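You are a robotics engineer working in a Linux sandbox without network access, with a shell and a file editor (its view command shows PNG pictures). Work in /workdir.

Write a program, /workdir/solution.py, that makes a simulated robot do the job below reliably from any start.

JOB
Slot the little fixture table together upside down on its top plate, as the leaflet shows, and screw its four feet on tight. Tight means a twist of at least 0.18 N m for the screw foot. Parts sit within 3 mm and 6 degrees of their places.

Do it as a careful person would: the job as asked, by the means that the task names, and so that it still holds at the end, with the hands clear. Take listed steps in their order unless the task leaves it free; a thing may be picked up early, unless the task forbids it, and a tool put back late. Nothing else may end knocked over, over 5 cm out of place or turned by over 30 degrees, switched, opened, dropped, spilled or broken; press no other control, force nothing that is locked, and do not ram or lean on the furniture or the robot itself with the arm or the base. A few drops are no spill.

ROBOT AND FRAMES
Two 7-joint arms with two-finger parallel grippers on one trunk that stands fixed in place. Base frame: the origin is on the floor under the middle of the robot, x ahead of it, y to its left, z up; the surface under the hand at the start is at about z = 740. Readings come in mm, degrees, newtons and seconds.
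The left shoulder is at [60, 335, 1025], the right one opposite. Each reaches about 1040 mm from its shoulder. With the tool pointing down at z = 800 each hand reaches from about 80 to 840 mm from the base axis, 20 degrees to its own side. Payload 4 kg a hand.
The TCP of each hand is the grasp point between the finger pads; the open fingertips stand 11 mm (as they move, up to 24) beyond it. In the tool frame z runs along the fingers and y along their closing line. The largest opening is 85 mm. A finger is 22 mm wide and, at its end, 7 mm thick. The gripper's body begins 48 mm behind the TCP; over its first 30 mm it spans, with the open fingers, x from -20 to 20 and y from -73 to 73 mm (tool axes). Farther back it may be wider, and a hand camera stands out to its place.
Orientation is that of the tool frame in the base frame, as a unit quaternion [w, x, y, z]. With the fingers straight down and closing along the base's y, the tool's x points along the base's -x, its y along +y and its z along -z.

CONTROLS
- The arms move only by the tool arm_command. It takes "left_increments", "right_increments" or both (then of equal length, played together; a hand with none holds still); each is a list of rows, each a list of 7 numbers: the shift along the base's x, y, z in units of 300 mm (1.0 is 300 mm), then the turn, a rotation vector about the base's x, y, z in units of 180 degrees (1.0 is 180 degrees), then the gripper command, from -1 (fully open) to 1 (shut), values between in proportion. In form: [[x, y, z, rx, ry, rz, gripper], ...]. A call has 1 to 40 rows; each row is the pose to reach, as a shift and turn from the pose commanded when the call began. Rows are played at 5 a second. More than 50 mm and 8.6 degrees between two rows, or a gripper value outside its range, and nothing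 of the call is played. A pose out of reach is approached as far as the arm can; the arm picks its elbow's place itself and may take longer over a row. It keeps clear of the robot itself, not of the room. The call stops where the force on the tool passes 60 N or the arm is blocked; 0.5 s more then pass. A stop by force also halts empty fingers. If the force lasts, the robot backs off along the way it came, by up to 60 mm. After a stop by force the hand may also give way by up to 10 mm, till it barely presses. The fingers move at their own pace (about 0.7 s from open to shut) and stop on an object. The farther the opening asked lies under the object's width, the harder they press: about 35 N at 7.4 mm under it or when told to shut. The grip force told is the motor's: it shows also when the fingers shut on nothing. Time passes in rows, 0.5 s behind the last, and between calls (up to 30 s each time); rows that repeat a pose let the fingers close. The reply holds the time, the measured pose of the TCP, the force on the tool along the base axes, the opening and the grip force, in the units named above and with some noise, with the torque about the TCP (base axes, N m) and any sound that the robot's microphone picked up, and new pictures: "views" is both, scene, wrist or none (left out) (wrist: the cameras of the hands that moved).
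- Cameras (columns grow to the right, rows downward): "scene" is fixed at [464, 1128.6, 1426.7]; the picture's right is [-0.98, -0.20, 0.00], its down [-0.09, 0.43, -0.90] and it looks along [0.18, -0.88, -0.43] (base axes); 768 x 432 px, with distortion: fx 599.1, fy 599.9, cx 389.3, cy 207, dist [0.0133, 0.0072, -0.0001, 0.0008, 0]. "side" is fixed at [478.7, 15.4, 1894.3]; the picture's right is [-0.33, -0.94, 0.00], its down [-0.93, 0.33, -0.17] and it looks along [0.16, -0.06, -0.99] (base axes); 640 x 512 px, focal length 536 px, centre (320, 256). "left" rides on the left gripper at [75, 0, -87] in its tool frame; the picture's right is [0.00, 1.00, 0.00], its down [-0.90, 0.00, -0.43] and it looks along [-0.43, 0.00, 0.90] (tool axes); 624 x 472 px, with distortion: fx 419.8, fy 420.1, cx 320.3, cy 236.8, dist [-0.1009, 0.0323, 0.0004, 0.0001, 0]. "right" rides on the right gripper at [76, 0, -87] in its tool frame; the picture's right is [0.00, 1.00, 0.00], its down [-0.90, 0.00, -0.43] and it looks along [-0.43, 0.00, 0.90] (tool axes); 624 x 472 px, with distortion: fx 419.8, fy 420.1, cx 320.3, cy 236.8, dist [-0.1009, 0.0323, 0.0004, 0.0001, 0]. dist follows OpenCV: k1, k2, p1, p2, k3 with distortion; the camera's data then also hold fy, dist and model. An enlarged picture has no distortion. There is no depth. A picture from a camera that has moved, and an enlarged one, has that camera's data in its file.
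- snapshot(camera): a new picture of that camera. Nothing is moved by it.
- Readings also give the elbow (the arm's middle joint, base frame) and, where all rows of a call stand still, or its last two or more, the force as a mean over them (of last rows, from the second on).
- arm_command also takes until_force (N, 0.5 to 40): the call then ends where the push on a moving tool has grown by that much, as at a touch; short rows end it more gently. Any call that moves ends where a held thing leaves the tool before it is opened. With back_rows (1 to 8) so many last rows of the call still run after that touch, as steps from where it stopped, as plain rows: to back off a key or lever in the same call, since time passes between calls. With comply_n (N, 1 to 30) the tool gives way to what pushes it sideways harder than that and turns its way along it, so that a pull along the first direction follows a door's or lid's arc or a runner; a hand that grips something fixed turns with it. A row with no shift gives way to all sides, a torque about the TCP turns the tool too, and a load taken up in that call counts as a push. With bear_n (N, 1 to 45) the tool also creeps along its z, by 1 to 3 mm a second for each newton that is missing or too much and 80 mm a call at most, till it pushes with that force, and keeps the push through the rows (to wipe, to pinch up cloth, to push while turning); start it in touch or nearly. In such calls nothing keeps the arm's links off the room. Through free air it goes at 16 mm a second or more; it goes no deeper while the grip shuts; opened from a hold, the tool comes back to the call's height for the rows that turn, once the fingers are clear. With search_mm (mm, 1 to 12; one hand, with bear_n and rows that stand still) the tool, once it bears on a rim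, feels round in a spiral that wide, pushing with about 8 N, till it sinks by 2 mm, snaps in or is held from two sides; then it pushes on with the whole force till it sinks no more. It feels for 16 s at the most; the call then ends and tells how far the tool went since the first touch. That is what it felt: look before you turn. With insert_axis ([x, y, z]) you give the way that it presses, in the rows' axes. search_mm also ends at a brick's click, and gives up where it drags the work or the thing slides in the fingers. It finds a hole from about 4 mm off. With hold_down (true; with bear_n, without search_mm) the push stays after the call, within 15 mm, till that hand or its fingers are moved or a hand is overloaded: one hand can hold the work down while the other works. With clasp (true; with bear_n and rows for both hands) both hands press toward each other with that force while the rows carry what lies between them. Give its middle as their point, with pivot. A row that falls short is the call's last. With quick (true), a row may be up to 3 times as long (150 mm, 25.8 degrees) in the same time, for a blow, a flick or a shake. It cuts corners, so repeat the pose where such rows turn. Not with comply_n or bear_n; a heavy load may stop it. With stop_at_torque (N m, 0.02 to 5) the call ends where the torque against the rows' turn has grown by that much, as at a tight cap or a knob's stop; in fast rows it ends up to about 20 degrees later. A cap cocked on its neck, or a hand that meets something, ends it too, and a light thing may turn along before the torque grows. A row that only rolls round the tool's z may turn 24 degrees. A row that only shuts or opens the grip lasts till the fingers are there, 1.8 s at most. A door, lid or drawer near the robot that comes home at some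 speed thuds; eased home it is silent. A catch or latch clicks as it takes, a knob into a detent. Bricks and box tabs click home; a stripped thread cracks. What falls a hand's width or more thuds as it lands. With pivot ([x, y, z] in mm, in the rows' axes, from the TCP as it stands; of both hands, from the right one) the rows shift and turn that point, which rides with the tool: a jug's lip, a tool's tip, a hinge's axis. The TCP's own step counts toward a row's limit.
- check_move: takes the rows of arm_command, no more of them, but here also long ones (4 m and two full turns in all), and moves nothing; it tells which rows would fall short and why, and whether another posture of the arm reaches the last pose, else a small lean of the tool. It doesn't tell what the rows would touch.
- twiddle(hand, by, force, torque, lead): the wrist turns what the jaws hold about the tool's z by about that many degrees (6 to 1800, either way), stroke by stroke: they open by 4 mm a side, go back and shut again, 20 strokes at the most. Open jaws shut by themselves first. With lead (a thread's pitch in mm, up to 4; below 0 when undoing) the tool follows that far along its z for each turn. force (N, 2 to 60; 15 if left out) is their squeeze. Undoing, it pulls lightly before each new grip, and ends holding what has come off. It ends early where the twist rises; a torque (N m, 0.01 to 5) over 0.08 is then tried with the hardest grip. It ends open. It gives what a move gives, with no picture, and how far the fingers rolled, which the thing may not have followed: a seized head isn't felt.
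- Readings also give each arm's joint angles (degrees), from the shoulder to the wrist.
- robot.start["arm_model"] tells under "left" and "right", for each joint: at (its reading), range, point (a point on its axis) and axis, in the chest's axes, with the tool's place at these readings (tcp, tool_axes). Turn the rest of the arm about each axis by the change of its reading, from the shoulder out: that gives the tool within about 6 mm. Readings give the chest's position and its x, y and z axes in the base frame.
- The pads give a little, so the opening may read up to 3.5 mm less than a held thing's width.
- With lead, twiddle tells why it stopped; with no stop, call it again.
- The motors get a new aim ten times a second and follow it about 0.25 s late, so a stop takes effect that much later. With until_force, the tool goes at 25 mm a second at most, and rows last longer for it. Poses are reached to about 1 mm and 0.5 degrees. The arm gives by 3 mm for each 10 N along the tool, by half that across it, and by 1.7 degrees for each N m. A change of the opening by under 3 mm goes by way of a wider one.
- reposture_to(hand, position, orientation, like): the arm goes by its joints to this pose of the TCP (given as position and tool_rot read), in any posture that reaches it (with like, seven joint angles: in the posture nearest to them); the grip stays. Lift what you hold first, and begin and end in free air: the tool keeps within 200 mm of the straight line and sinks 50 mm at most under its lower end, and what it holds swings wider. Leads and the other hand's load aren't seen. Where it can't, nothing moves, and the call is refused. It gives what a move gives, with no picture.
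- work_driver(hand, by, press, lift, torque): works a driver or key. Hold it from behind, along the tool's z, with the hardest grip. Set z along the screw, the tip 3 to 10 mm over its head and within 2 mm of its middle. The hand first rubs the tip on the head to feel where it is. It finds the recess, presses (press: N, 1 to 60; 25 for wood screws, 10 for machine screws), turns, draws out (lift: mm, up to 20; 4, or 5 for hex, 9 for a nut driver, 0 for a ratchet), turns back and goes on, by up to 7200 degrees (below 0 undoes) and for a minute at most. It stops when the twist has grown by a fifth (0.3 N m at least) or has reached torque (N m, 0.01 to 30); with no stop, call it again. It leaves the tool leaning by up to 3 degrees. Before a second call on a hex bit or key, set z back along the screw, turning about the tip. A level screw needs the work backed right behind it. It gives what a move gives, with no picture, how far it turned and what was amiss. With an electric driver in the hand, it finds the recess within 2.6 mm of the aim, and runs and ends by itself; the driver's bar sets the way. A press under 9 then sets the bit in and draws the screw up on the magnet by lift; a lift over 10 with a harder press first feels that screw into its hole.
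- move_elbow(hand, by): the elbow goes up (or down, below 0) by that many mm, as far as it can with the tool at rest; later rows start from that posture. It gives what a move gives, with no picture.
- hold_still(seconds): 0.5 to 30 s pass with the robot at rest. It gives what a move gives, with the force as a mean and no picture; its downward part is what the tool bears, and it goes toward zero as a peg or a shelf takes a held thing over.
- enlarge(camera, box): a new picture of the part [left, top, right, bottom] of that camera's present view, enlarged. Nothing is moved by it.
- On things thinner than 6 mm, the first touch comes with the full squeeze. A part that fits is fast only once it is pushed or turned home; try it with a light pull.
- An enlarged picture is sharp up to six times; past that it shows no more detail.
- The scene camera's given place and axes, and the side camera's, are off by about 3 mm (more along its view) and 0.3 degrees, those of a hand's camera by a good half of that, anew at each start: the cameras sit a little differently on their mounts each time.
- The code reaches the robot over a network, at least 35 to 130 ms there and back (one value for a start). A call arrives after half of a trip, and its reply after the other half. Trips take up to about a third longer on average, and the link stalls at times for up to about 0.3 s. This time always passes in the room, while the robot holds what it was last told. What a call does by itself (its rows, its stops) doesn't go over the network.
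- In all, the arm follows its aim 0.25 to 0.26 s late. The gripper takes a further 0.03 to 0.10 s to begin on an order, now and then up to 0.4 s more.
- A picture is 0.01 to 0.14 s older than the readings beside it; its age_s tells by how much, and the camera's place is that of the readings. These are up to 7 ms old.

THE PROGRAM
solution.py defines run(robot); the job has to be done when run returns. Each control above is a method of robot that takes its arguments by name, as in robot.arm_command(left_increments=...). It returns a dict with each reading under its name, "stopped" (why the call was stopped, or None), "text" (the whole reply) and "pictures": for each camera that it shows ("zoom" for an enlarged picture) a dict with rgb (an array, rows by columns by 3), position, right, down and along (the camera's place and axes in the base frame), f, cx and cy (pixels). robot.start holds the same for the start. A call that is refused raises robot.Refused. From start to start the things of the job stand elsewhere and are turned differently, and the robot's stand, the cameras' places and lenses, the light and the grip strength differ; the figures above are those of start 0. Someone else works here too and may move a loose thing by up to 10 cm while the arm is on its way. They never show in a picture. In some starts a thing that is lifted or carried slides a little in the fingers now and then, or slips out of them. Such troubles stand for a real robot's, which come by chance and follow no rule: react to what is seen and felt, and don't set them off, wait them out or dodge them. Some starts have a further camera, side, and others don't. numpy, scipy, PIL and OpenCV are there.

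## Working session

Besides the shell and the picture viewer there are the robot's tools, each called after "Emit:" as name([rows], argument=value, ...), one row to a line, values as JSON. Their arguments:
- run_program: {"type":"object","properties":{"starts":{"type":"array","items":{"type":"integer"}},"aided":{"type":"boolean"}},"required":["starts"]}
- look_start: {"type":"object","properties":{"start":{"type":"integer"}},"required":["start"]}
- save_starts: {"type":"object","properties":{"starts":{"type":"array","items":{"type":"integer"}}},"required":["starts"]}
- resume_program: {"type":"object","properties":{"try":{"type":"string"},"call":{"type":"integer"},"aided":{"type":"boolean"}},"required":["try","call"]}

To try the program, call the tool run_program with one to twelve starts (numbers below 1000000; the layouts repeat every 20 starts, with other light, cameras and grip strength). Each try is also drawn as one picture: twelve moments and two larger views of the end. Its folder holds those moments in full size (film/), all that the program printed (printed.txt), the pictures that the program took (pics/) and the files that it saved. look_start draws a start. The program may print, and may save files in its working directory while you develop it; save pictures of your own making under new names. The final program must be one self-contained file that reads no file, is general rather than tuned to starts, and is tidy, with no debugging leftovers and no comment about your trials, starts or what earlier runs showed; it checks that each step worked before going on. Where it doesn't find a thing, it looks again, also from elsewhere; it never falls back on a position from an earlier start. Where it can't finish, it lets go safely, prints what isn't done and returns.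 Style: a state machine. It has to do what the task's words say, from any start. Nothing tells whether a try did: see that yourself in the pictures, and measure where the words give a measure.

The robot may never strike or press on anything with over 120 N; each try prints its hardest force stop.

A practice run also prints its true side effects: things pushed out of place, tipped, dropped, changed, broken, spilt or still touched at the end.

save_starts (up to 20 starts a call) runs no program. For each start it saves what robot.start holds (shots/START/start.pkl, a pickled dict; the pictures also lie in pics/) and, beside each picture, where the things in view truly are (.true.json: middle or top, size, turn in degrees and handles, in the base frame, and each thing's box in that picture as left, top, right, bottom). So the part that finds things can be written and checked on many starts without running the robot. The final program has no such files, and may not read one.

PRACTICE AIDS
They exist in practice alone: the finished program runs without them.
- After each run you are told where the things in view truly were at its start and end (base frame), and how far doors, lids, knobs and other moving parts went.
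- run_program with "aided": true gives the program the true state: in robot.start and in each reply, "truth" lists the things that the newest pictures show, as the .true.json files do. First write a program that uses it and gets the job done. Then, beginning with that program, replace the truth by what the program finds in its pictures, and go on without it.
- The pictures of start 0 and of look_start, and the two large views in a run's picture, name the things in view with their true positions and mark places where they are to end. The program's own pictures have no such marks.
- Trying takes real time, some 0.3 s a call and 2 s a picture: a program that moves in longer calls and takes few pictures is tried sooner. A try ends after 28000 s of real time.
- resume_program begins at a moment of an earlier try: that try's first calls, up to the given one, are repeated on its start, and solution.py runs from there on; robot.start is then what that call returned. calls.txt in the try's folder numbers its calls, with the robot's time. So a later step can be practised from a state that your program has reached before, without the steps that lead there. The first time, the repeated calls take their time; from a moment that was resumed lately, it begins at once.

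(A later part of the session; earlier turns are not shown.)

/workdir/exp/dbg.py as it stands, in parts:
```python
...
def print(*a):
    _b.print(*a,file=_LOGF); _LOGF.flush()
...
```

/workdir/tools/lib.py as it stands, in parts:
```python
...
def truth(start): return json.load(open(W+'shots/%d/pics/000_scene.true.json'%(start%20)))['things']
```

```bash
cd /workdir && cat src/40_bench.py exp/dbg.py exp/common.py
```

```text
# ---------------------------------------------------------------- what lies on the bench

CELL = 4.0
MAP_X, MAP_Y = np.arange(380, 1120, CELL), np.arange(-780, 781, CELL)
MAP = np.stack(np.meshgrid(MAP_X, MAP_Y, [BENCH_HEIGHT], indexing="ij"), axis=-1)[:, :, 0]
SURE = 0.45


def cell_of(points):
    """The index of each point's cell in a flattened map."""
    rows, columns = np.moveaxis(np.rint((points[..., :2] - MAP[0, 0, :2]) / CELL).astype(np.int32), -1, 0)
    return np.clip(rows, 0, len(MAP_X) - 1) * len(MAP_Y) + np.clip(columns, 0, len(MAP_Y) - 1)


def relief(things):
    """A map of how high the things stand."""
    heights = np.full(MAP.shape[:2], BENCH_HEIGHT, np.float32)
    for thing in things:
        points = carry(thing.pose, thing.shape.skin(0.7 * CELL))
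        np.maximum.at(heights.ravel(), cell_of(points), points[:, 2].astype(np.float32))
    return heights


def resting_poses(shape, cells, heights):
    """The poses at which the shape would come to rest with its middle over each of the cells."""
    probes = shape.skin(12.0)
    poses = []
    for turns in shape.ways_to_lie:
        lows = np.empty((len(turns), len(cells)), np.float32)
        for low, points in zip(lows, carry(turns, probes)):
            points = points[np.argsort(points[:, 2])]
            steps = np.trunc(points[:, :2] / CELL).astype(np.int32) @ [len(MAP_Y), 1]
            steps, lowest = np.unique(steps, return_index=True)
            low[:] = (heights.take(steps[:, None] + cells, mode="clip") - points[lowest, 2:]).max(axis=0)
        resting = turns.astype(np.float32)[lows.argmin(axis=0)]
        resting[:, :3, 3] = np.c_[MAP.reshape(-1, 3)[cells, :2], lows.min(axis=0)]
        poses.append(resting[resting[:, 2, 3] < BENCH_HEIGHT + 125])
    return np.concatenate(poses)


def judge(shape, pose, pictures, others, freedom=FREE):
    """Fit the shape; gives the pose and how well edges and colours bear it out."""
    pose, support = fit(shape, pose, pictures, others, freedom, (4.0, 3.0, 2.0, 1.2, 0.8))
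    return pose, support * min(1.0, 0.2 + colour_share(pictures, carry(pose, shape.spine), shape.colours, -1))


def search(shape, pictures, others, area, wanted=1):
    """Up to so many things of this shape, lying anyhow in the area of the map, as (pose, score)."""
    heights = relief(others)
    cells = np.flatnonzero(area & (heights < BENCH_HEIGHT + 115))
    ground = np.c_[MAP.reshape(-1, 3)[cells, :2], heights.ravel()[cells]]
    shares = [colour_share(pictures, ground + lift * Z, shape.colours) for lift in range(3, 60, 7)]
    poses = resting_poses(shape, cells[np.max(shares, axis=0) > 0.7], heights)
    judged = [judge(shape, pose, pictures, others) for pose in best_poses(shape, poses, pictures, 6 + 10 * wanted)]
    found, others = [], list(others)
    for pose, score in sorted(judged, key=lambda each: -each[1]):
        if score > SURE and clearance(shape.spine, pose, others) > -1:
            found.append((pose, score))
            others.append(Thing(shape, pose))
    return found[:wanted]


def find_board(shape, pictures, others):
    """The pose of a flat board on the bench, from the patch that it makes on the wood; or None."""
    top = MAP - shape.low[2] * Z
    own, wood = (colour_share(pictures, top, colours).astype(np.float32) for colours in (shape.colours, [WOOD]))
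    own[relief(others) > BENCH_HEIGHT] = -1
    ticks = np.arange(-54, 55) * CELL
    around = np.stack(np.meshgrid(ticks, ticks, [0], indexing="ij"), axis=-1)[:, :, 0]
    guesses = []
    for yaw in range(-90, 90, 2):
        out = (np.abs(carry(turn(Z, -yaw), around)) - shape.high)[..., :2].max(axis=-1)
        inside, brim, outside = (np.float32(zone / zone.sum())
                                 for zone in (out < 0, abs(out + 6) < 6, abs(out - 8) < 6))
        scores = cv2.filter2D(own, -1, inside) + cv2.filter2D(wood, -1, 2 * outside - brim - inside)
        guesses.append((scores.max(), shift(*top.reshape(-1, 3)[scores.argmax()]) @ turn(Z, yaw)))
    pose = slide_onto(shape, max(guesses, key=lambda guess: guess[0])[1], pictures, others, flat_steps(8, 3))
    pose, support = fit(shape, pose, pictures, others, FLAT)
    return pose if support > 0.2 else None


def find_leaflet(pictures, others):
    """The leaflet on its stand, or None."""
    white = colour_share(pictures, MAP + 8 * Z, [WHITE]) > 0.5
    spots = MAP[ndimage.binary_dilation(white, iterations=2) & ~ndimage.binary_erosion(white, iterations=2)]
    poses = np.array([turn(Z, yaw) @ LEAFLET_LEAN for yaw in np.arange(-45, 45, 1.5)])
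    poses = np.repeat(poses[None], len(spots), axis=0)
    poses[..., :3, 3] += spots[:, None]
    judged = [judge(LEAFLET, pose, pictures, others, FLAT)
              for pose in best_poses(LEAFLET, poses.reshape(-1, 4, 4), pictures, 4)]
    pose, score = max(judged, key=lambda each: each[1], default=(None, 0.0))
    return Thing(LEAFLET, pose) if score > 0.25 else None


def calibrate(arms, plate, pictures, others):
    """Set the cameras' mounts so that all pictures agree on the plate; gives the plate's pose.

    Unknown are the plate's pose, both mounts, and a small error in the tool's pose in each picture.
    """
    mounts = [arm.mount for arm in arms]
    spreads = np.array([[10, 10, 0.3, 0.01, 0.01, 10]] + [[4, 4, 4, 0.5, 0.5, 0.5]] * 2
                       + [[0.3, 0.3, 0.3, 0.1, 0.1, 0.1]] * len(pictures))
    amounts = np.zeros(spreads.size)
    rows, gaps, weights = [], [], []
    for number, picture in enumerate(pictures):
        seen = slide_onto(PLATE, plate, [picture], others, flat_steps(5, 0.6))
        seen, support = fit(PLATE, seen, [picture], others, FREE, (2.0, 1.5, 1.0, 1.0))
        levers, offsets, strengths = picture.nearest_edges(Thing(PLATE, seen), others, 1.0)
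        row = np.zeros((len(levers), *spreads.shape))
        row[:, 0] = levers
        for unknown, pivot, axes in ((1 + arms.index(picture.arm), picture.eye, picture.tool[:3, :3]),
                                     (3 + number, picture.tool[:3, 3], np.eye(3))):
            swing = levers[:, 3:] + np.radians(np.cross(seen[:3, 3] - pivot, levers[:, :3]))
            row[:, unknown] = -np.c_[levers[:, :3] @ axes, swing @ axes]
        rows.append((row * spreads).reshape(len(levers), spreads.size))
        gaps.append(offsets + levers @ step_between(plate, seen))
        weights.append(strengths * (support > 0.6))
    for reach in (8.0, 2.0):
        amounts = settle(*map(np.concatenate, (rows, gaps, weights)), amounts, reach)
    steps = amounts.reshape(spreads.shape) * spreads
    for arm, mount, step in zip(arms, mounts, steps[1:]):
        arm.mount = nudged(mount, step)
    return nudged(plate, steps[0])


def wood_colour(pictures):
    """The colour in which these pictures of one camera show the bench's wood."""
    rgb = np.concatenate([picture.rgb[::6, ::6].reshape(-1, 3) for picture in pictures]) + np.float32(1)
    red, green, blue = np.log(rgb).T
    warm = (red - blue > 0.22) & (abs(red - green - 0.2) < 0.25) & (green - blue > 0.15)
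    return np.median(rgb[warm], axis=0) if warm.any() else WOOD_RGB



# ================= development only
import pickle as _pickle, time as _time, json as _json, builtins as _b, traceback as _tb
np.set_printoptions(suppress=True, precision=2, linewidth=200)
_T0=_time.time(); _LOGF=open('log.txt','w'); _N=[2]; _META=open('meta.pkl','wb')
def print(*a):
    _b.print(*a,file=_LOGF); _LOGF.flush()
def pp(T):
    return '[%.1f %.1f %.1f | yaw %.2f z %s]'%(*T[:3,3],heading(T),np.round(T[:3,2],3).tolist())
_call=Rig.call
def _logged(self,control,**a):
    _N[0]+=1; s=_call(self,control,**a); r=self.readings
    h=a.get('hand') or ('left' if 'left_increments' in a else 'right')
    extra=[l[:330].replace("; the commanded pose now lies on the row's line, as far along as the tool got",'').replace('the force on the tool changed by as much as was asked','touch') for l in r['text'].split('\n') if not l.startswith(('left_','right_','chest','t:','truth')) and 'joints allow' not in l]
    o={k:(len(v) if 'incr' in k else v) for k,v in a.items() if k!='hand'}
    print('   #%d'%_N[0],h[0],'t%.0f/%.0f'%(r['t'],_time.time()-_T0),' '.join('%s=%s'%('n' if 'incr' in k else k,v) for k,v in o.items()),r[h+'_position'],'F',r[h+'_force'],'T',r[h+'_torque'],'w',r[h+'_grip_width'],r[h+'_finger_force'],*extra)
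    _pickle.dump(('call',_N[0],{k:v for k,v in r.items() if k not in('pictures','text')}),_META)
    return s
Rig.call=_logged
_picture=Arm.picture
def _lp(self,*a,**k):
    _N[0]+=1; p=_picture(self,*a,**k); p.n=_N[0]
    import os
    f=sorted((x for x in os.listdir('pics') if x.endswith('zoom.png')),key=lambda x:int(x.split('_')[0]))
    cv2.imwrite('p%d.jpg'%p.n,p.rgb[:,:,::-1],[cv2.IMWRITE_JPEG_QUALITY,96,cv2.IMWRITE_JPEG_SAMPLING_FACTOR,0x111111])
    _pickle.dump(('pic',p.n,dict(arm=self.name,f=p.focal,cx=p.centre[0]+.5,cy=p.centre[1]+.5,pose=p.pose,hands=[(a.width,a.pose) for a in (self,self.other)])),_META); _META.flush()
    print('   #%d'%p.n,self.name[0],'picture')
    return p
Arm.picture=_lp
_play=Rig.play
def _lplay(self,routes,**o):
    s=_play(self,routes,**o)
    for a in routes: print('        off',step_between(a.aim,a.pose))
    return s
Rig.play=_lplay
def tool(p,az,tilt=0,side=0):
    return shift(*p)@turn(Z,az)@turn(X,side)@turn(Y,-tilt)@DOWN
SIGHTS=np.array([turn(Z,a)@turn(Y,l)@turn(Z,r-a) for l in (0,10,20,30,40,50) for a in range(0,360 if l else 1,30) for r in range(0,360,15)])
def viewpoints(arm,target,distance):
    poses=SIGHTS@DOWN@turn(Y,15)
    poses[:,:3,3]=target+distance*SIGHTS[:,:3,2]-poses[:,:3,:3]@arm.mount[:3,3]
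    ok=arm.reaches(poses,5)&(arm.posture(poses)[1]>30)
    return poses[ok],SIGHTS[ok,:3,2]
def park(A): A.move(*[A.within_reach(p) for p in [tool([420,A.side*430,1000],180)]])
def calibrate(rig,plate):
    obs=[]
    for k,A in enumerate(rig.arms):
        park(A.other)
        for roll,lean in ((135,0),(45,35),(-45,10),(-135,35)):
            P,S=viewpoints(A,plate[:3,3],330)
            T=P[np.argmin(abs(A.posture(P)[2]-roll)+2*abs(angle_between(S,Z)-lean))]
            A.move(T); pic=A.picture()
            p=slide_onto(PLATE,plate,[pic],[],flat_steps(4,.5)); p,s=fit(PLATE,p,[pic],[],FREE,(2,1.5,1,1))
            print(pp(p),s); obs.append((k,A.pose,inverse(p)@pic.pose))
    def res(q):
        pl=nudged(plate,np.r_[q[12:15],0,0,q[15]])
        return np.concatenate([step_between(T,pl@C@inverse(nudged(rig.arms[k].mount,q[6*k:6*k+6])))/[.3,.3,.3,.08,.08,.08] for k,T,C in obs]+[q[:12]/np.tile([2,2,2,.2,.2,.2],2)])
    r=optimize.least_squares(res,np.zeros(16),loss='soft_l1'); print(r.x,np.std(r.fun))
    for k,A in enumerate(rig.arms): A.mount=nudged(A.mount,r.x[6*k:6*k+6])
    _pickle.dump([A.mount for A in rig.arms],open('mounts.pkl','wb'))
    return nudged(plate,np.r_[r.x[12:15],0,0,r.x[15]])
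def look(A,target,dist,subject=None,lean=0):
    P,S=viewpoints(A,np.array(target,float),dist)
    T=P[np.argmin(abs(A.posture(P)[2]-A.reading('joint angles')[6])+4*abs(angle_between(S,Z)-lean))]; A.move(T); return A.picture(subject)
def run(robot):
    try: main(Rig(robot))
    except Exception: print(_tb.format_exc())
def mounts(rig,run):
    for A,m in zip(rig.arms,_pickle.load(open('/workdir/runs/%s/mounts.pkl'%run,'rb'))): A.mount=m; A.opening=A.width if A.reading('finger_force')<3 else 0
def findplate(pics,guess):
    best=(None,-1)
    for dx in range(-130,11,14):
      for a in (-5,0,5):
        p=slide_onto(PLATE,shift(dx)@guess@turn(Z,a),pics,[],flat_steps(8,3)); r=fit(PLATE,p,pics,[],FLAT)
        if r[1]>best[1]: best=r
    print('plate',pp(best[0]),best[1]); return best[0]
def draw(pic,things,name,others=()):
    im=cv2.resize(pic.rgb[:,:,::-1],None,fx=2,fy=2,interpolation=cv2.INTER_CUBIC)
    for t in things:
        e=pic.edges_shown(t,[o for o in [*things,*others] if o is not t])
        for u in pic.project(carry(t.pose,e[:,0])): cv2.circle(im,tuple(np.rint(u*2+.5).astype(int)),1,(0,0,255),-1)
    cv2.imwrite(name+'.jpg',im)
def toolfree(T,v):
    F=np.zeros((6,6)); F[:3,:3]=T[:3,:3].T; F[3:,3:]=T[:3,:3].T
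    return np.array(v)[:,None]*F
WS=np.array([turn(Z,a)@turn(Y,l)@turn(Z,r-a) for l in (50,60,70) for a in range(0,360,15) for r in range(0,360,20)])
def watchpose(W,thing,T,width,dist=300,normal=None):
    poses=WS@DOWN@turn(Y,15); S=WS[:,:3,2]
    poses[:,:3,3]=thing.middle+dist*S-poses[:,:3,:3]@W.mount[:3,3]
    st,b,r=W.posture(poses)
    ok=W.reaches(poses,5)&(b>30)&(S[:,1]*W.side>0.25)&(S[:,0]<.6)
    poses,S,st,b,r=poses[ok],S[ok],st[ok],b[ok],r[ok]
    hand=Thing(hand_shape(width),T); pts=carry(thing.pose,thing.shape.edges[::5,0])
    vis=np.array([1-hand.hides(thing.middle+dist*s,pts).mean() for s in S])
    sc=vis*3-abs(r-W.reading('joint angles')[6])/300-np.maximum(b-90,0)/40-np.maximum(400-st,0)/200-S[:,2]
    if normal is not None: sc+=2*np.minimum(abs(S@normal),.7)
    k=np.argmax(sc); print('watch',S[k],vis[k],st[k],b[k],r[k],len(sc)); return poses[k]
def grid(T,span=8,ang=6):
    return np.array([[*(x*T[:3,0]+z*T[:3,2]),*(a*T[:3,1])] for x in np.linspace(-span,span,13) for z in np.linspace(-span,span,13) for a in np.linspace(-ang,ang,13)])
def watch(A,r,held,others,name):
    W=A.other; r.pose=A.pose@held
    pic=W.picture(carry(r.pose,skin_of([block(*(r.shape.high[:2]+20),r.shape.low[2]-25,r.shape.high[2]+15)],100)))
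    p=slide_onto(r.shape,r.pose,[pic],others,grid(A.pose))
    p,s=fit(r.shape,p,[pic],others,toolfree(A.pose,[5,.05,5,.02,5,.02]))
    print('watched',step_between(held,inverse(A.pose)@p),s); r.pose=p
    draw(pic,[r]+others,name)
    return inverse(A.pose)@p
def rib(A,r,plate,goals,done,name,depth=0):
    G=r.pose@tool([0,0,18+depth],180)
    A.move(shift(0,0,60)@G,opening=20); A.move(shift(0,0,30)@G,pace=12); A.trim(.5); A.move(G,pace=10); A.grip(0)
    held=inverse(A.pose)@r.pose; held[1,3]=0
    A.move(shift(0,0,60)@G,pace=15)
    goal=min(goals,key=lambda g:abs(A.posture(g@inverse(held))[2]))
    H=shift(0,0,12 if r.shape is LONG_RIB else 42)@goal
    A.move(shift(0,0,75)@goal@inverse(held),pace=30); A.move(H@inverse(held),pace=15); A.trim(.8)
    A.other.move(watchpose(A.other,Thing(r.shape,H),A.pose,4,normal=H[:3,1]),opening=85); print(A.other.reading('joint angles'))
    held=watch(A,r,held,done+[Thing(PLATE,plate)],'w'+name)
    A.move(H@inverse(held),pace=4); A.trim(.5)
    pic=A.picture()
    r.pose,s=fit(r.shape,A.pose@held,[pic],[],toolfree(A.pose,[.01,1,.01,.01,.01,.5]))
    print('held',step_between(held,inverse(A.pose)@r.pose),s); held=inverse(A.pose)@r.pose
    p,s=fit(PLATE,plate,[pic],[r]+done,FLAT); print('plate',step_between(plate,p),s); goal=p@inverse(plate)@goal
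    draw(pic,[r,Thing(PLATE,p)]+done,'d'+name)
    T=goal@inverse(held)
    A.move(shift(0,0,-5)@T,pace=2.5,until_force=8); print('ERR',step_between(T,A.pose))
    if A.pose[2,3]-T[2,3]>2:
        A.play([A.aim]*2,bear_n=12,search_mm=3); print('ERR',step_between(T,A.pose))
    A.grip(20); A.move(shift(0,0,70)@A.aim,pace=20); A.trim()
    r.pose=goal; done.append(r)
def drag(rig,plate,by):
    L,R=rig.arms
    tip=shift(11,0,-finger_reach(30))
    hook=lambda A,dx,dz: plate@tool([100+dx,A.side*115,dz],180,-18)@tip
    for A in (L,R): park(A)
    for A in (L,R):
        A.move(hook(A,6,90),hook(A,6,20),opening=30); A.move(hook(A,6,3),pace=8); A.move(hook(A,6,-12),pace=2,until_force=3)
    rig.play({A:A.route([shift(0,0,-5)@A.aim,shift(-by-10,0,-5)@A.aim,shift(-by+5,0,2)@A.aim],4.1) for A in (L,R)})
    rig.play({A:A.route([shift(0,0,150)@A.aim]) for A in (L,R)})
    park(R)
    return findplate([look(L,plate[:3,3]-[by,0,0],330)],plate)
def pick(A,r,G,opening):
    A.move(G@shift(0,0,-110),opening=opening); A.move(G@shift(0,0,-50),pace=20); A.trim(.5); A.move(G,pace=10); A.grip(0)
    held=inverse(A.pose)@r.pose; held[1,3]=0
    return held
def insert(A,r,held,goal,over,done,name,opening,search=True):
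    H=shift(0,0,over)@goal
    up=A.aim.copy(); up[2,3]=930; A.move(up,pace=25)
    A.move(shift(0,0,60)@H@inverse(held),pace=30); A.move(H@inverse(held),pace=15); A.trim(.8)
    A.other.move(watchpose(A.other,Thing(r.shape,H),A.pose,A.width,dist=240),opening=85)
    held=watch(A,r,held,done,'w'+name)
    A.move(H@inverse(held),pace=4); A.trim(.5)
    r.pose=A.pose@held; draw(A.picture(),[r]+done,'d'+name)
    T=goal@inverse(held)
    A.move(shift(0,0,-5)@T,pace=2.5,until_force=8); print('ERR',step_between(T,A.pose))
    if search and A.pose[2,3]-T[2,3]>2:
        A.play([A.aim]*2,bear_n=12,search_mm=3); print('ERR',step_between(T,A.pose))
    watch(A,r,held,done,'x'+name)
    if search:
        A.grip(opening); A.move(shift(0,0,70)@A.aim,pace=20); A.trim()
    r.pose=goal; done.append(r)
```

```bash
cd /workdir && cat exp/e7.py exp/e8.py exp/e9.py exp/t1.py tools/lib.py tools/b.sh tools/last tools/mont.py; ls runs | tail -30; ls shots
```

```text
def main(rig):
    L,R=rig.arms
    plate=calibrate(rig,shift(700,90,746)); park(R)
    pics=[look(L,[535,240,755],220),look(L,[535,240,755],220,lean=30)]
    c=[fit(LEG,shift(535,240,755)@turn(Z,a)@turn(Y,90)@shift(0,0,-9),pics,[],FLAT) for a in (-48,42,132,222)]; print([s for p,s in c])
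    leg=Thing(LEG,max(c,key=lambda t:t[1])[0]); print(pp(leg.pose)); draw(pics[1],[leg],'leg')
    G=leg.pose@shift(0,0,8)@turn(Y,-50)@DOWN@shift(0,0,-16)
    G=min([G,G@turn(Z,180)],key=lambda g:abs(L.posture(g)[2])); print(L.posture(G))
    held=pick(L,leg,G,55); L.move(shift(0,0,130)@L.aim,pace=20)
    Ts=np.array([shift(550,590,780)@turn(Z,a)@inverse(held) for a in range(0,360,15)]); st,b,r=L.posture(Ts)
    T=Ts[np.argmin(abs(b-70)+abs(r)/3+1e3*~L.reaches(Ts))]
    L.move(shift(0,0,110)@T,pace=30); L.move(shift(0,0,10)@T,pace=20); L.move(shift(0,0,-10)@T,pace=2.5,until_force=6); print('ERR',step_between(T,L.pose))
    leg.pose=T@held; L.grip(55); L.move(L.aim@shift(0,0,-100),pace=20); L.move(shift(0,0,100)@L.aim)
    plate=drag(rig,plate,100)
    _pickle.dump(plate,open('plate.pkl','wb'))
    ribs=[Thing(LONG_RIB,shift(672-k,293+35*k,778)@turn(Z,2)) for k in range(4)]
    pics=[look(L,[670,345,780],300),look(L,[670,345,780],300,lean=30)]
    for r in ribs:
        r.pose,s=fit(LONG_RIB,r.pose,pics,[o for o in ribs if o is not r],FLAT); print(pp(r.pose),s)
    done=[]
    for k,(r,x) in enumerate(zip(ribs,LONG_RIB_X)):
        rib(L,r,plate,[plate@shift(x,0,18)@turn(Z,a) for a in (90,-90)],done,'L%d'%k)
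    park(L); park(R)
    ribs=[Thing(CROSS_RIB,shift(630,-131-35*k,774)) for k in range(5)]
    pics=[look(R,[630,-200,780],260),look(R,[630,-200,780],260,lean=30)]
    for r in ribs:
        r.pose,s=fit(CROSS_RIB,r.pose,pics,[o for o in ribs if o is not r],FLAT); print(pp(r.pose),s)
    for k,(r,y) in enumerate(zip(ribs,CROSS_RIB_Y[:2])):
        rib(R,r,plate,[plate@shift(0,y,18)@turn(Z,a) for a in (0,180)],done,'C%d'%k)
    for k,(r,x) in enumerate(zip([leg,Thing(LEG,shift(642,547,780)@turn(Z,116))],(65,-65))):
        park(R); park(L)
        pics=[look(L,r.middle,250),look(L,r.middle,250,lean=30)]
        r.pose,s=fit(LEG,slide_onto(LEG,r.pose,pics,[],flat_steps(6,6)),pics,[],FLAT); print(pp(r.pose),s); draw(pics[1],[r],'leg%d'%k)
        r.pose=r.pose@turn(Z,-90*round(heading(r.pose)/90))
        held=pick(L,r,r.pose@tool([0,0,32],180),55)
        insert(L,r,held,plate@shift(x,-115,40),44,done,'G%d'%k,50)
    park(L); park(R)
    r=Thing(BAR,shift(768,-201,762)@turn(Z,90))
    pics=[look(R,r.middle,250,lean=20),look(R,r.middle,250,lean=40)]
    r.pose,s=fit(BAR,r.pose,pics,[],FLAT); print(pp(r.pose),s); draw(pics[1],[r],'bar')
    held=pick(R,r,r.pose@tool([0,0,17],180),42)
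    goal=min([plate@shift(0,-115,83)@turn(Z,a) for a in (0,180)],key=lambda g:abs(R.posture(g@inverse(held))[2]))
    insert(R,r,held,goal,26,done,'B',45)
    park(R)
    r=Thing(FOOT,shift(669,-386,750))
    pics=[look(R,r.middle,200),look(R,r.middle,200,lean=40)]
    r.pose,s=fit(FOOT,r.pose,pics,[],FLAT); print(pp(r.pose),s); draw(pics[1],[r],'foot')
    held=pick(R,r,r.pose@tool([0,0,15],180),55)
    insert(R,r,held,plate@shift(65,-115,108),8,done,'F',50,search=False)
    for k in range(3):
        rig.call('twiddle',hand='right',by=1080,force=15,torque=0.3,lead=1.25)
        draw(L.picture(carry(done[-1].pose,skin_of([block(30,30,-40,20)],100))),[],'t%d'%k)
def main(rig):
    L,R=rig.arms; mounts(rig,'017_start5'); plate=shift(604.3,88.8,744.9)@turn(Z,.1)
    park(R); R.trim()
    r=Thing(FOOT,shift(669,-386,749))
    pics=[look(R,r.middle,200),look(R,r.middle,200,lean=40)]
    r.pose,s=fit(FOOT,r.pose,pics,[],FLAT); print(pp(r.pose),s)
    held=pick(R,r,r.pose@tool([0,0,16],180),55)
    R.move(shift(0,0,150)@R.aim)
    stud=Thing(LEG,plate@shift(65,-115,40)); bar=Thing(BAR,plate@shift(0,-115,83))
    Ts=np.array([stud.pose@shift(0,0,68)@turn(Z,a)@inverse(held) for a in range(0,360,10)])
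    T=Ts[np.argmin(abs(R.posture(Ts)[2]-140))]
    R.move(shift(0,0,50)@T); R.move(shift(0,0,10)@T,pace=10); R.trim()
    r.pose=R.pose@held
    L.move(watchpose(L,r,R.pose,R.width,dist=240),opening=85)
    box=carry(r.pose,skin_of([block(30,30,-45,15)],100))
    draw(R.picture(),[r,stud,bar],'o'); draw(L.picture(box),[r,stud,bar],'t')
    R.move(shift(0,0,-12)@T,pace=2.5,until_force=5); print('ERR',step_between(T,R.pose),R.reading('joint angles'))
    for k in range(10):
        T=shift(0,0,-3 if k==0 else 0)@R.aim
        s=R.play([T@shift(0,0,1.25*a/360)@turn(Z,a) for a in range(0,281,20)],stop_at_torque=.12); print(R.reading('joint angles'))
        if k<3 or s: draw(L.picture(box),[],'t%d'%k)
        if s: break
        R.grip(44); T=R.aim
        R.play([T@turn(Z,-a) for a in np.linspace(0,280,13)[1:]]); R.grip(0)
    for k in range(6):
        T=R.aim; R.play([T@turn(Z,a) for a in (2,4,4)])
    draw(L.picture(box),[],'tz')
    R.grip(50); R.move(shift(0,0,60)@R.aim)
def sight(A,target,dist,lean):
    T=turn(Y,-lean)@turn(Z,180)@DOWN@turn(Y,15)
    T[:3,3]=np.array(target)+dist*turn(Y,-lean)[:3,2]-T[:3,:3]@A.mount[:3,3]
    return T
def main(rig):
    print(_time.time())
    for A in rig.arms:
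        for x,y,lean in ((600,560,5),(600,340,5),(600,100,5),(850,100,30),(850,340,30),(850,560,30)):
            T=sight(A,[x,y*A.side,740],440,lean); A.move(T); print(np.array(A.posture(T)),A.reading('joint angles')); A.picture()
exec(open('/workdir/tools/lib.py').read())
ims=[]
for st in (20,21,26,31):
    P=list(pics((19,st)).values()); arms=[P[0].arm,P[-1].arm]
    for a in arms: a.wood=wood_colour([p for p in P if p.arm is a])
    t=time.time(); things=[]
    for sh in (PLATE,CROSS_RACK,LONG_RACK):
        p=find_board(sh,P,things)
        if sh is PLATE: p=calibrate(arms,p,P,[])
        print(sh.name,pp(p),fit(sh,p,P,things,FLAT)[1]); things.append(Thing(sh,p))
        for s2,q in RACKED.get(sh,[]):
            r,s=judge(s2,slide_onto(s2,p@q,P,things,flat_steps(4,1)),P,things,FLAT); things.append(Thing(s2,r))
    print('t',time.time()-t); l=find_leaflet(P,things); print(pp(l.pose),judge(LEAFLET,l.pose,P,things,FLAT)[1],time.time()-t); things.append(l)
    wood=colour_share(P,MAP,[WOOD])>.5; area=np.outer(wood.mean(1)>.1,wood.mean(0)>.05)
    SURE=.3
    for sh in (LEG,FOOT):
        f=search(sh,P,things,area,6)
        for p,s in f: print(sh.name,pp(p),'%.2f'%s)
        things+=[Thing(sh,p) for p,s in f[:4]]; print(time.time()-t)
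    ims+=[drawn(P[3],things,scale=1),PAL[P[3].colours],drawn(P[10],things,scale=1),PAL[P[10].colours]]
show(ims,4,480)
import pickle,sys,os,glob
W='/workdir/'
for f in sorted(glob.glob(W+'src/*.py')): exec(compile(open(f).read(),f,'exec'))
np.set_printoptions(suppress=True, precision=2, linewidth=200)
sys.path.insert(0,W+'tools')
from mont import mont
def rundir(n): return glob.glob(W+'runs/%03d_*'%n)[0] if isinstance(n,int) else W+'runs/%03d_start%d'%n if isinstance(n,tuple) else n
def meta(n):
    out=[]
    with open(rundir(n)+'/meta.pkl','rb') as f:
        while True:
            try: out.append(pickle.load(f))
            except Exception: break
    return out
def pics(n,only=None):
    out={}
    for kind,k,d in meta(n):
        if kind=='pic' and (only is None or k in only):
            d['rgb']=cv2.imread(rundir(n)+'/p%d.jpg'%k)[:,:,::-1].copy()
            out[k]=Picture(d,d['pose'],[Thing(hand_shape(w),p) for w,p in d['hands']]); out[k].n=k; out[k].arm=d['arm']
    return out
def pp(T): return '[%.1f %.1f %.1f | yaw %.2f z %s]'%(*T[:3,3],heading(T),np.round(T[:3,2],3).tolist())
def drawn(pic,things,others=(),scale=2,colour=(0,0,255)):
    im=cv2.resize(pic.rgb[:,:,::-1],None,fx=scale,fy=scale,interpolation=cv2.INTER_CUBIC)
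    for t in things:
        e=pic.edges_shown(t,[o for o in [*things,*others] if o is not t])
        for u in pic.project(carry(t.pose,e[:,0])): cv2.circle(im,tuple(np.rint((u+.5)*scale-.5).astype(int)),1,colour,-1)
    return im
def show(ims,cols=2,w=None): cv2.imwrite(W+'v/a.png',mont(ims,cols,w))
import json,time,types
def pics(n,only=None):
    out={}; arms={s:types.SimpleNamespace(name=s,mount=None,wood=WOOD_RGB) for s in ('left','right')}
    arms['left'].other,arms['right'].other=arms['right'],arms['left']
    M=[m for m in meta(n) if m[0]=='pic']
    for kind,k,d in M:
        a=arms[d['arm']]; (a.width,a.pose),(a.other.width,a.other.pose)=d['hands']; a.mount=inverse(a.pose)@d['pose']; a.wood=d.get('wood',WOOD_RGB)
        if only is None or k in only:
            d['rgb']=cv2.imread(rundir(n)+'/p%d.jpg'%k)[:,:,::-1].copy()
            out[k]=Picture(d,a); out[k].n=k
    return out
PAL=np.array([[80,0,80],[90,140,190],[60,160,40],[0,0,220],[0,0,0],[130,130,130],[255,255,255]],np.uint8)
def truth(start): return json.load(open(W+'shots/%d/pics/000_scene.true.json'%(start%20)))['things']
#!/bin/bash
cd /workdir; cat src/00_head.py src/10_shapes.py src/20_vision.py src/30_arm.py exp/dbg.py exp/common.py "$@" > solution.py
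#!/bin/bash
ls -d /workdir/runs/* | sort -V | tail -${1:-1}
import sys, cv2, numpy as np
def mont(ims, cols, w=None):
    if w: ims=[cv2.resize(i,(w,int(i.shape[0]*w/i.shape[1])),interpolation=cv2.INTER_AREA if w<i.shape[1] else cv2.INTER_CUBIC) for i in ims]
    H=max(i.shape[0] for i in ims); W=max(i.shape[1] for i in ims)
    rows=(len(ims)+cols-1)//cols
    o=np.zeros((rows*H,cols*W,3),np.uint8)
    for k,i in enumerate(ims):
        o[k//cols*H:k//cols*H+i.shape[0],k%cols*W:k%cols*W+i.shape[1]]=i
    return o
if __name__=='__main__':
    out,cols,w=sys.argv[1],int(sys.argv[2]),int(sys.argv[3])
    ims=[]
    for f in sys.argv[4:]:
        i=cv2.imread(f); cv2.putText(i,f[-28:],(4,16),0,0.55,(0,255,255),1); ims.append(i)
    cv2.imwrite(out,mont(ims,cols,w or None))
002_start0
003_start0
004_start19
005_start19
006_start19
007_start19
008_start9
009_start1
010_start9
011_start9
012_start9
013_start9
014_start9
015_start9
016_start9
017_start5
018_start5
019_start20
019_start21
019_start26
019_start31
0
1
10
11
12
13
14
15
16
17
18
19
2
3
4
5
6
7
8
9
```

View /workdir/start0/pics/000_side.png

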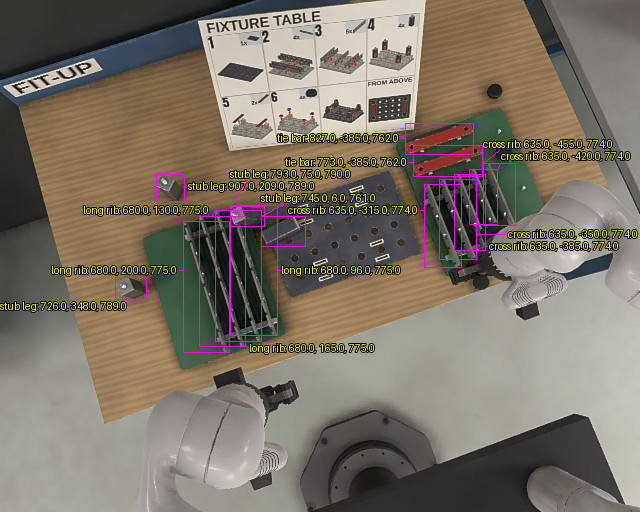

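```bash
cd /workdir && cat > /tmp/l.py <<'E'
exec(open('/workdir/tools/lib.py').read())
print(truth(0)[0])
for s in range(20):
    T=truth(s); o=[]
    for nm in ('long rib','cross rib','tie bar','stub leg','screw foot'):
        L=[t for t in T if t['name'].startswith(nm)]
        k='middle' if 'middle' in L[0] else 'position' if L else None
        if nm in('long rib','cross rib'): L=[L[0],L[-1]]
        o.append(nm[0]+nm.split()[1][0]+' '+' '.join('(%d,%d,%d)'%tuple(t[k]) for t in L))
    print(s,' | '.join(o))
E
python3 /tmp/l.py 2>&1 | cut -c1-330
```

```text
{'name': 'long rib', 'centre': [680.0, 200.0, 775.0], 'size': [288.0, 4.0, 41.0], 'yaw': 0.0, 'tilt': 0, 'foot_top_z': [754.0, 796.0], 'box': [300, 280, 449, 314]}
Traceback (most recent call last):
  File "/tmp/l.py", line 9, in <module>
    o.append(nm[0]+nm.split()[1][0]+' '+' '.join('(%d,%d,%d)'%tuple(t[k]) for t in L))
                                        ~~~~~~~~^^^^^^^^^^^^^^^^^^^^^^^^^^^^^^^^^^^^^
  File "/tmp/l.py", line 9, in <genexpr>
    o.append(nm[0]+nm.split()[1][0]+' '+' '.join('(%d,%d,%d)'%tuple(t[k]) for t in L))
                                                                    ~^^^
KeyError: 'position'
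```

```bash
cd /workdir && sed -i "s/k='middle'.*/k='centre'/" /tmp/l.py && python3 /tmp/l.py 2>&1 | cut -c1-330; ls shots/*/pics/000_side.png | wc -l; python3 tools/mont.py v/a.png 4 480 $(for i in $(seq 0 19); do ls shots/$i/pics/000_side.png 2>/dev/null; done)
```

```text
{'name': 'long rib', 'centre': [680.0, 200.0, 775.0], 'size': [288.0, 4.0, 41.0], 'yaw': 0.0, 'tilt': 0, 'foot_top_z': [754.0, 796.0], 'box': [300, 280, 449, 314]}
0 lr (680,200,775) (680,96,775) | cr (635,-315,774) (635,-455,774) | tb (773,-385,762) (827,-385,762) | sl (907,209,789) (745,6,761) (793,75,790) (726,348,789) | sf (606,-593,749)
1 lr (672,396,775) (676,291,775) | cr (635,-165,774) (635,-305,774) | tb (773,-235,762) (827,-235,762) | sl (563,195,789) (751,177,761) (496,458,789) (595,436,801) | sf (502,-368,749)
2 lr (679,242,775) (682,137,775) | cr (613,-251,774) (610,-391,774) | tb (750,-324,762) (804,-325,762) | sl (498,28,755) (537,285,801) (835,-6,789) (537,383,789) | sf (488,-255,749)
3 lr (680,400,775) (680,295,775) | cr (635,-115,774) (635,-255,774) | tb (773,-185,762) (827,-185,762) | sl (857,250,755) (544,188,755) (689,204,795) (570,541,789) | sf (673,-389,749)
4 lr (680,307,775) (681,202,775) | cr (608,-250,774) (626,-389,774) | tb (754,-302,762) (807,-295,762) | sl (527,162,755) (845,128,789) (655,455,789) (555,342,801) | sf (623,-142,755)
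5 lr (669,398,775) (673,293,775) | cr (630,-131,774) (629,-271,774) | tb (768,-201,762) (822,-202,762) | sl (642,547,789) (885,474,789) (892,408,789) (535,240,755) | sf (669,-386,749)
6 lr (741,417,775) (743,312,775) | cr (685,-115,774) (685,-255,774) | tb (823,-185,762) (877,-185,762) | sl (590,515,801) (863,568,789) (720,516,801) (731,238,795) | sf (771,-55,755)
7 lr (750,195,775) (741,90,775) | cr (677,-301,774) (677,-441,774) | tb (815,-370,762) (869,-370,762) | sl (618,294,801) (550,204,789) (893,-55,789) (685,259,801) | sf (732,-620,749)
8 lr (671,237,775) (674,132,775) | cr (635,-265,774) (635,-405,774) | tb (773,-335,762) (827,-335,762) | sl (668,298,801) (513,37,755) (527,289,801) (790,385,789) | sf (572,-530,749)
9 lr (682,323,775) (684,218,775) | cr (635,-215,774) (635,-355,774) | tb (773,-285,762) (827,-285,762) | sl (768,451,789) (530,449,789) (592,528,755) (902,345,755) | sf (656,-487,749)
10 lr (680,250,775) (680,146,775) | cr (643,-269,774) (639,-409,774) | tb (779,-342,762) (833,-343,762) | sl (632,389,789) (624,122,789) (783,48,795) (840,393,789) | sf (556,-448,761)
11 lr (680,250,775) (680,145,775) | cr (649,-268,774) (640,-408,774) | tb (782,-346,762) (836,-349,762) | sl (631,386,789) (717,18,795) (866,4,755) (860,61,755) | sf (519,-468,752)
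12 lr (680,250,775) (680,146,775) | cr (614,-281,774) (610,-421,774) | tb (750,-354,762) (804,-356,762) | sl (547,433,755) (691,118,787) (527,396,789) (604,64,795) | sf (812,-510,761)
13 lr (666,342,775) (663,237,775) | cr (632,-169,774) (633,-309,774) | tb (771,-238,762) (825,-238,762) | sl (721,426,801) (565,128,755) (889,398,789) (785,486,789) | sf (776,-383,761)
14 lr (664,238,775) (664,133,775) | cr (635,-315,774) (635,-455,774) | tb (773,-385,762) (827,-385,762) | sl (507,37,789) (604,20,795) (656,408,755) (523,335,801) | sf (662,-267,753)
15 lr (698,335,775) (712,231,775) | cr (605,-250,774) (611,-390,774) | tb (746,-314,762) (800,-311,762) | sl (500,339,789) (773,115,795) (910,315,789) (598,378,801) | sf (708,-493,752)
16 lr (650,344,775) (653,239,775) | cr (635,-165,774) (635,-305,774) | tb (773,-235,762) (827,-235,762) | sl (790,519,789) (689,412,801) (644,149,761) (677,113,795) | sf (645,-463,749)
17 lr (704,430,775) (696,326,775) | cr (641,-127,774) (642,-267,774) | tb (779,-196,762) (833,-196,762) | sl (580,480,801) (674,297,785) (555,567,789) (704,169,795) | sf (505,-255,749)
18 lr (672,325,775) (681,220,775) | cr (635,-215,774) (635,-355,774) | tb (773,-285,762) (827,-285,762) | sl (812,416,801) (574,136,789) (689,61,795) (531,358,801) | sf (532,-137,749)
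19 lr (683,244,775) (681,139,775) | cr (643,-267,774) (643,-407,774) | tb (781,-337,762) (835,-337,762) | sl (827,384,789) (672,417,789) (560,55,789) (561,391,789) | sf (518,-483,749)
20
```

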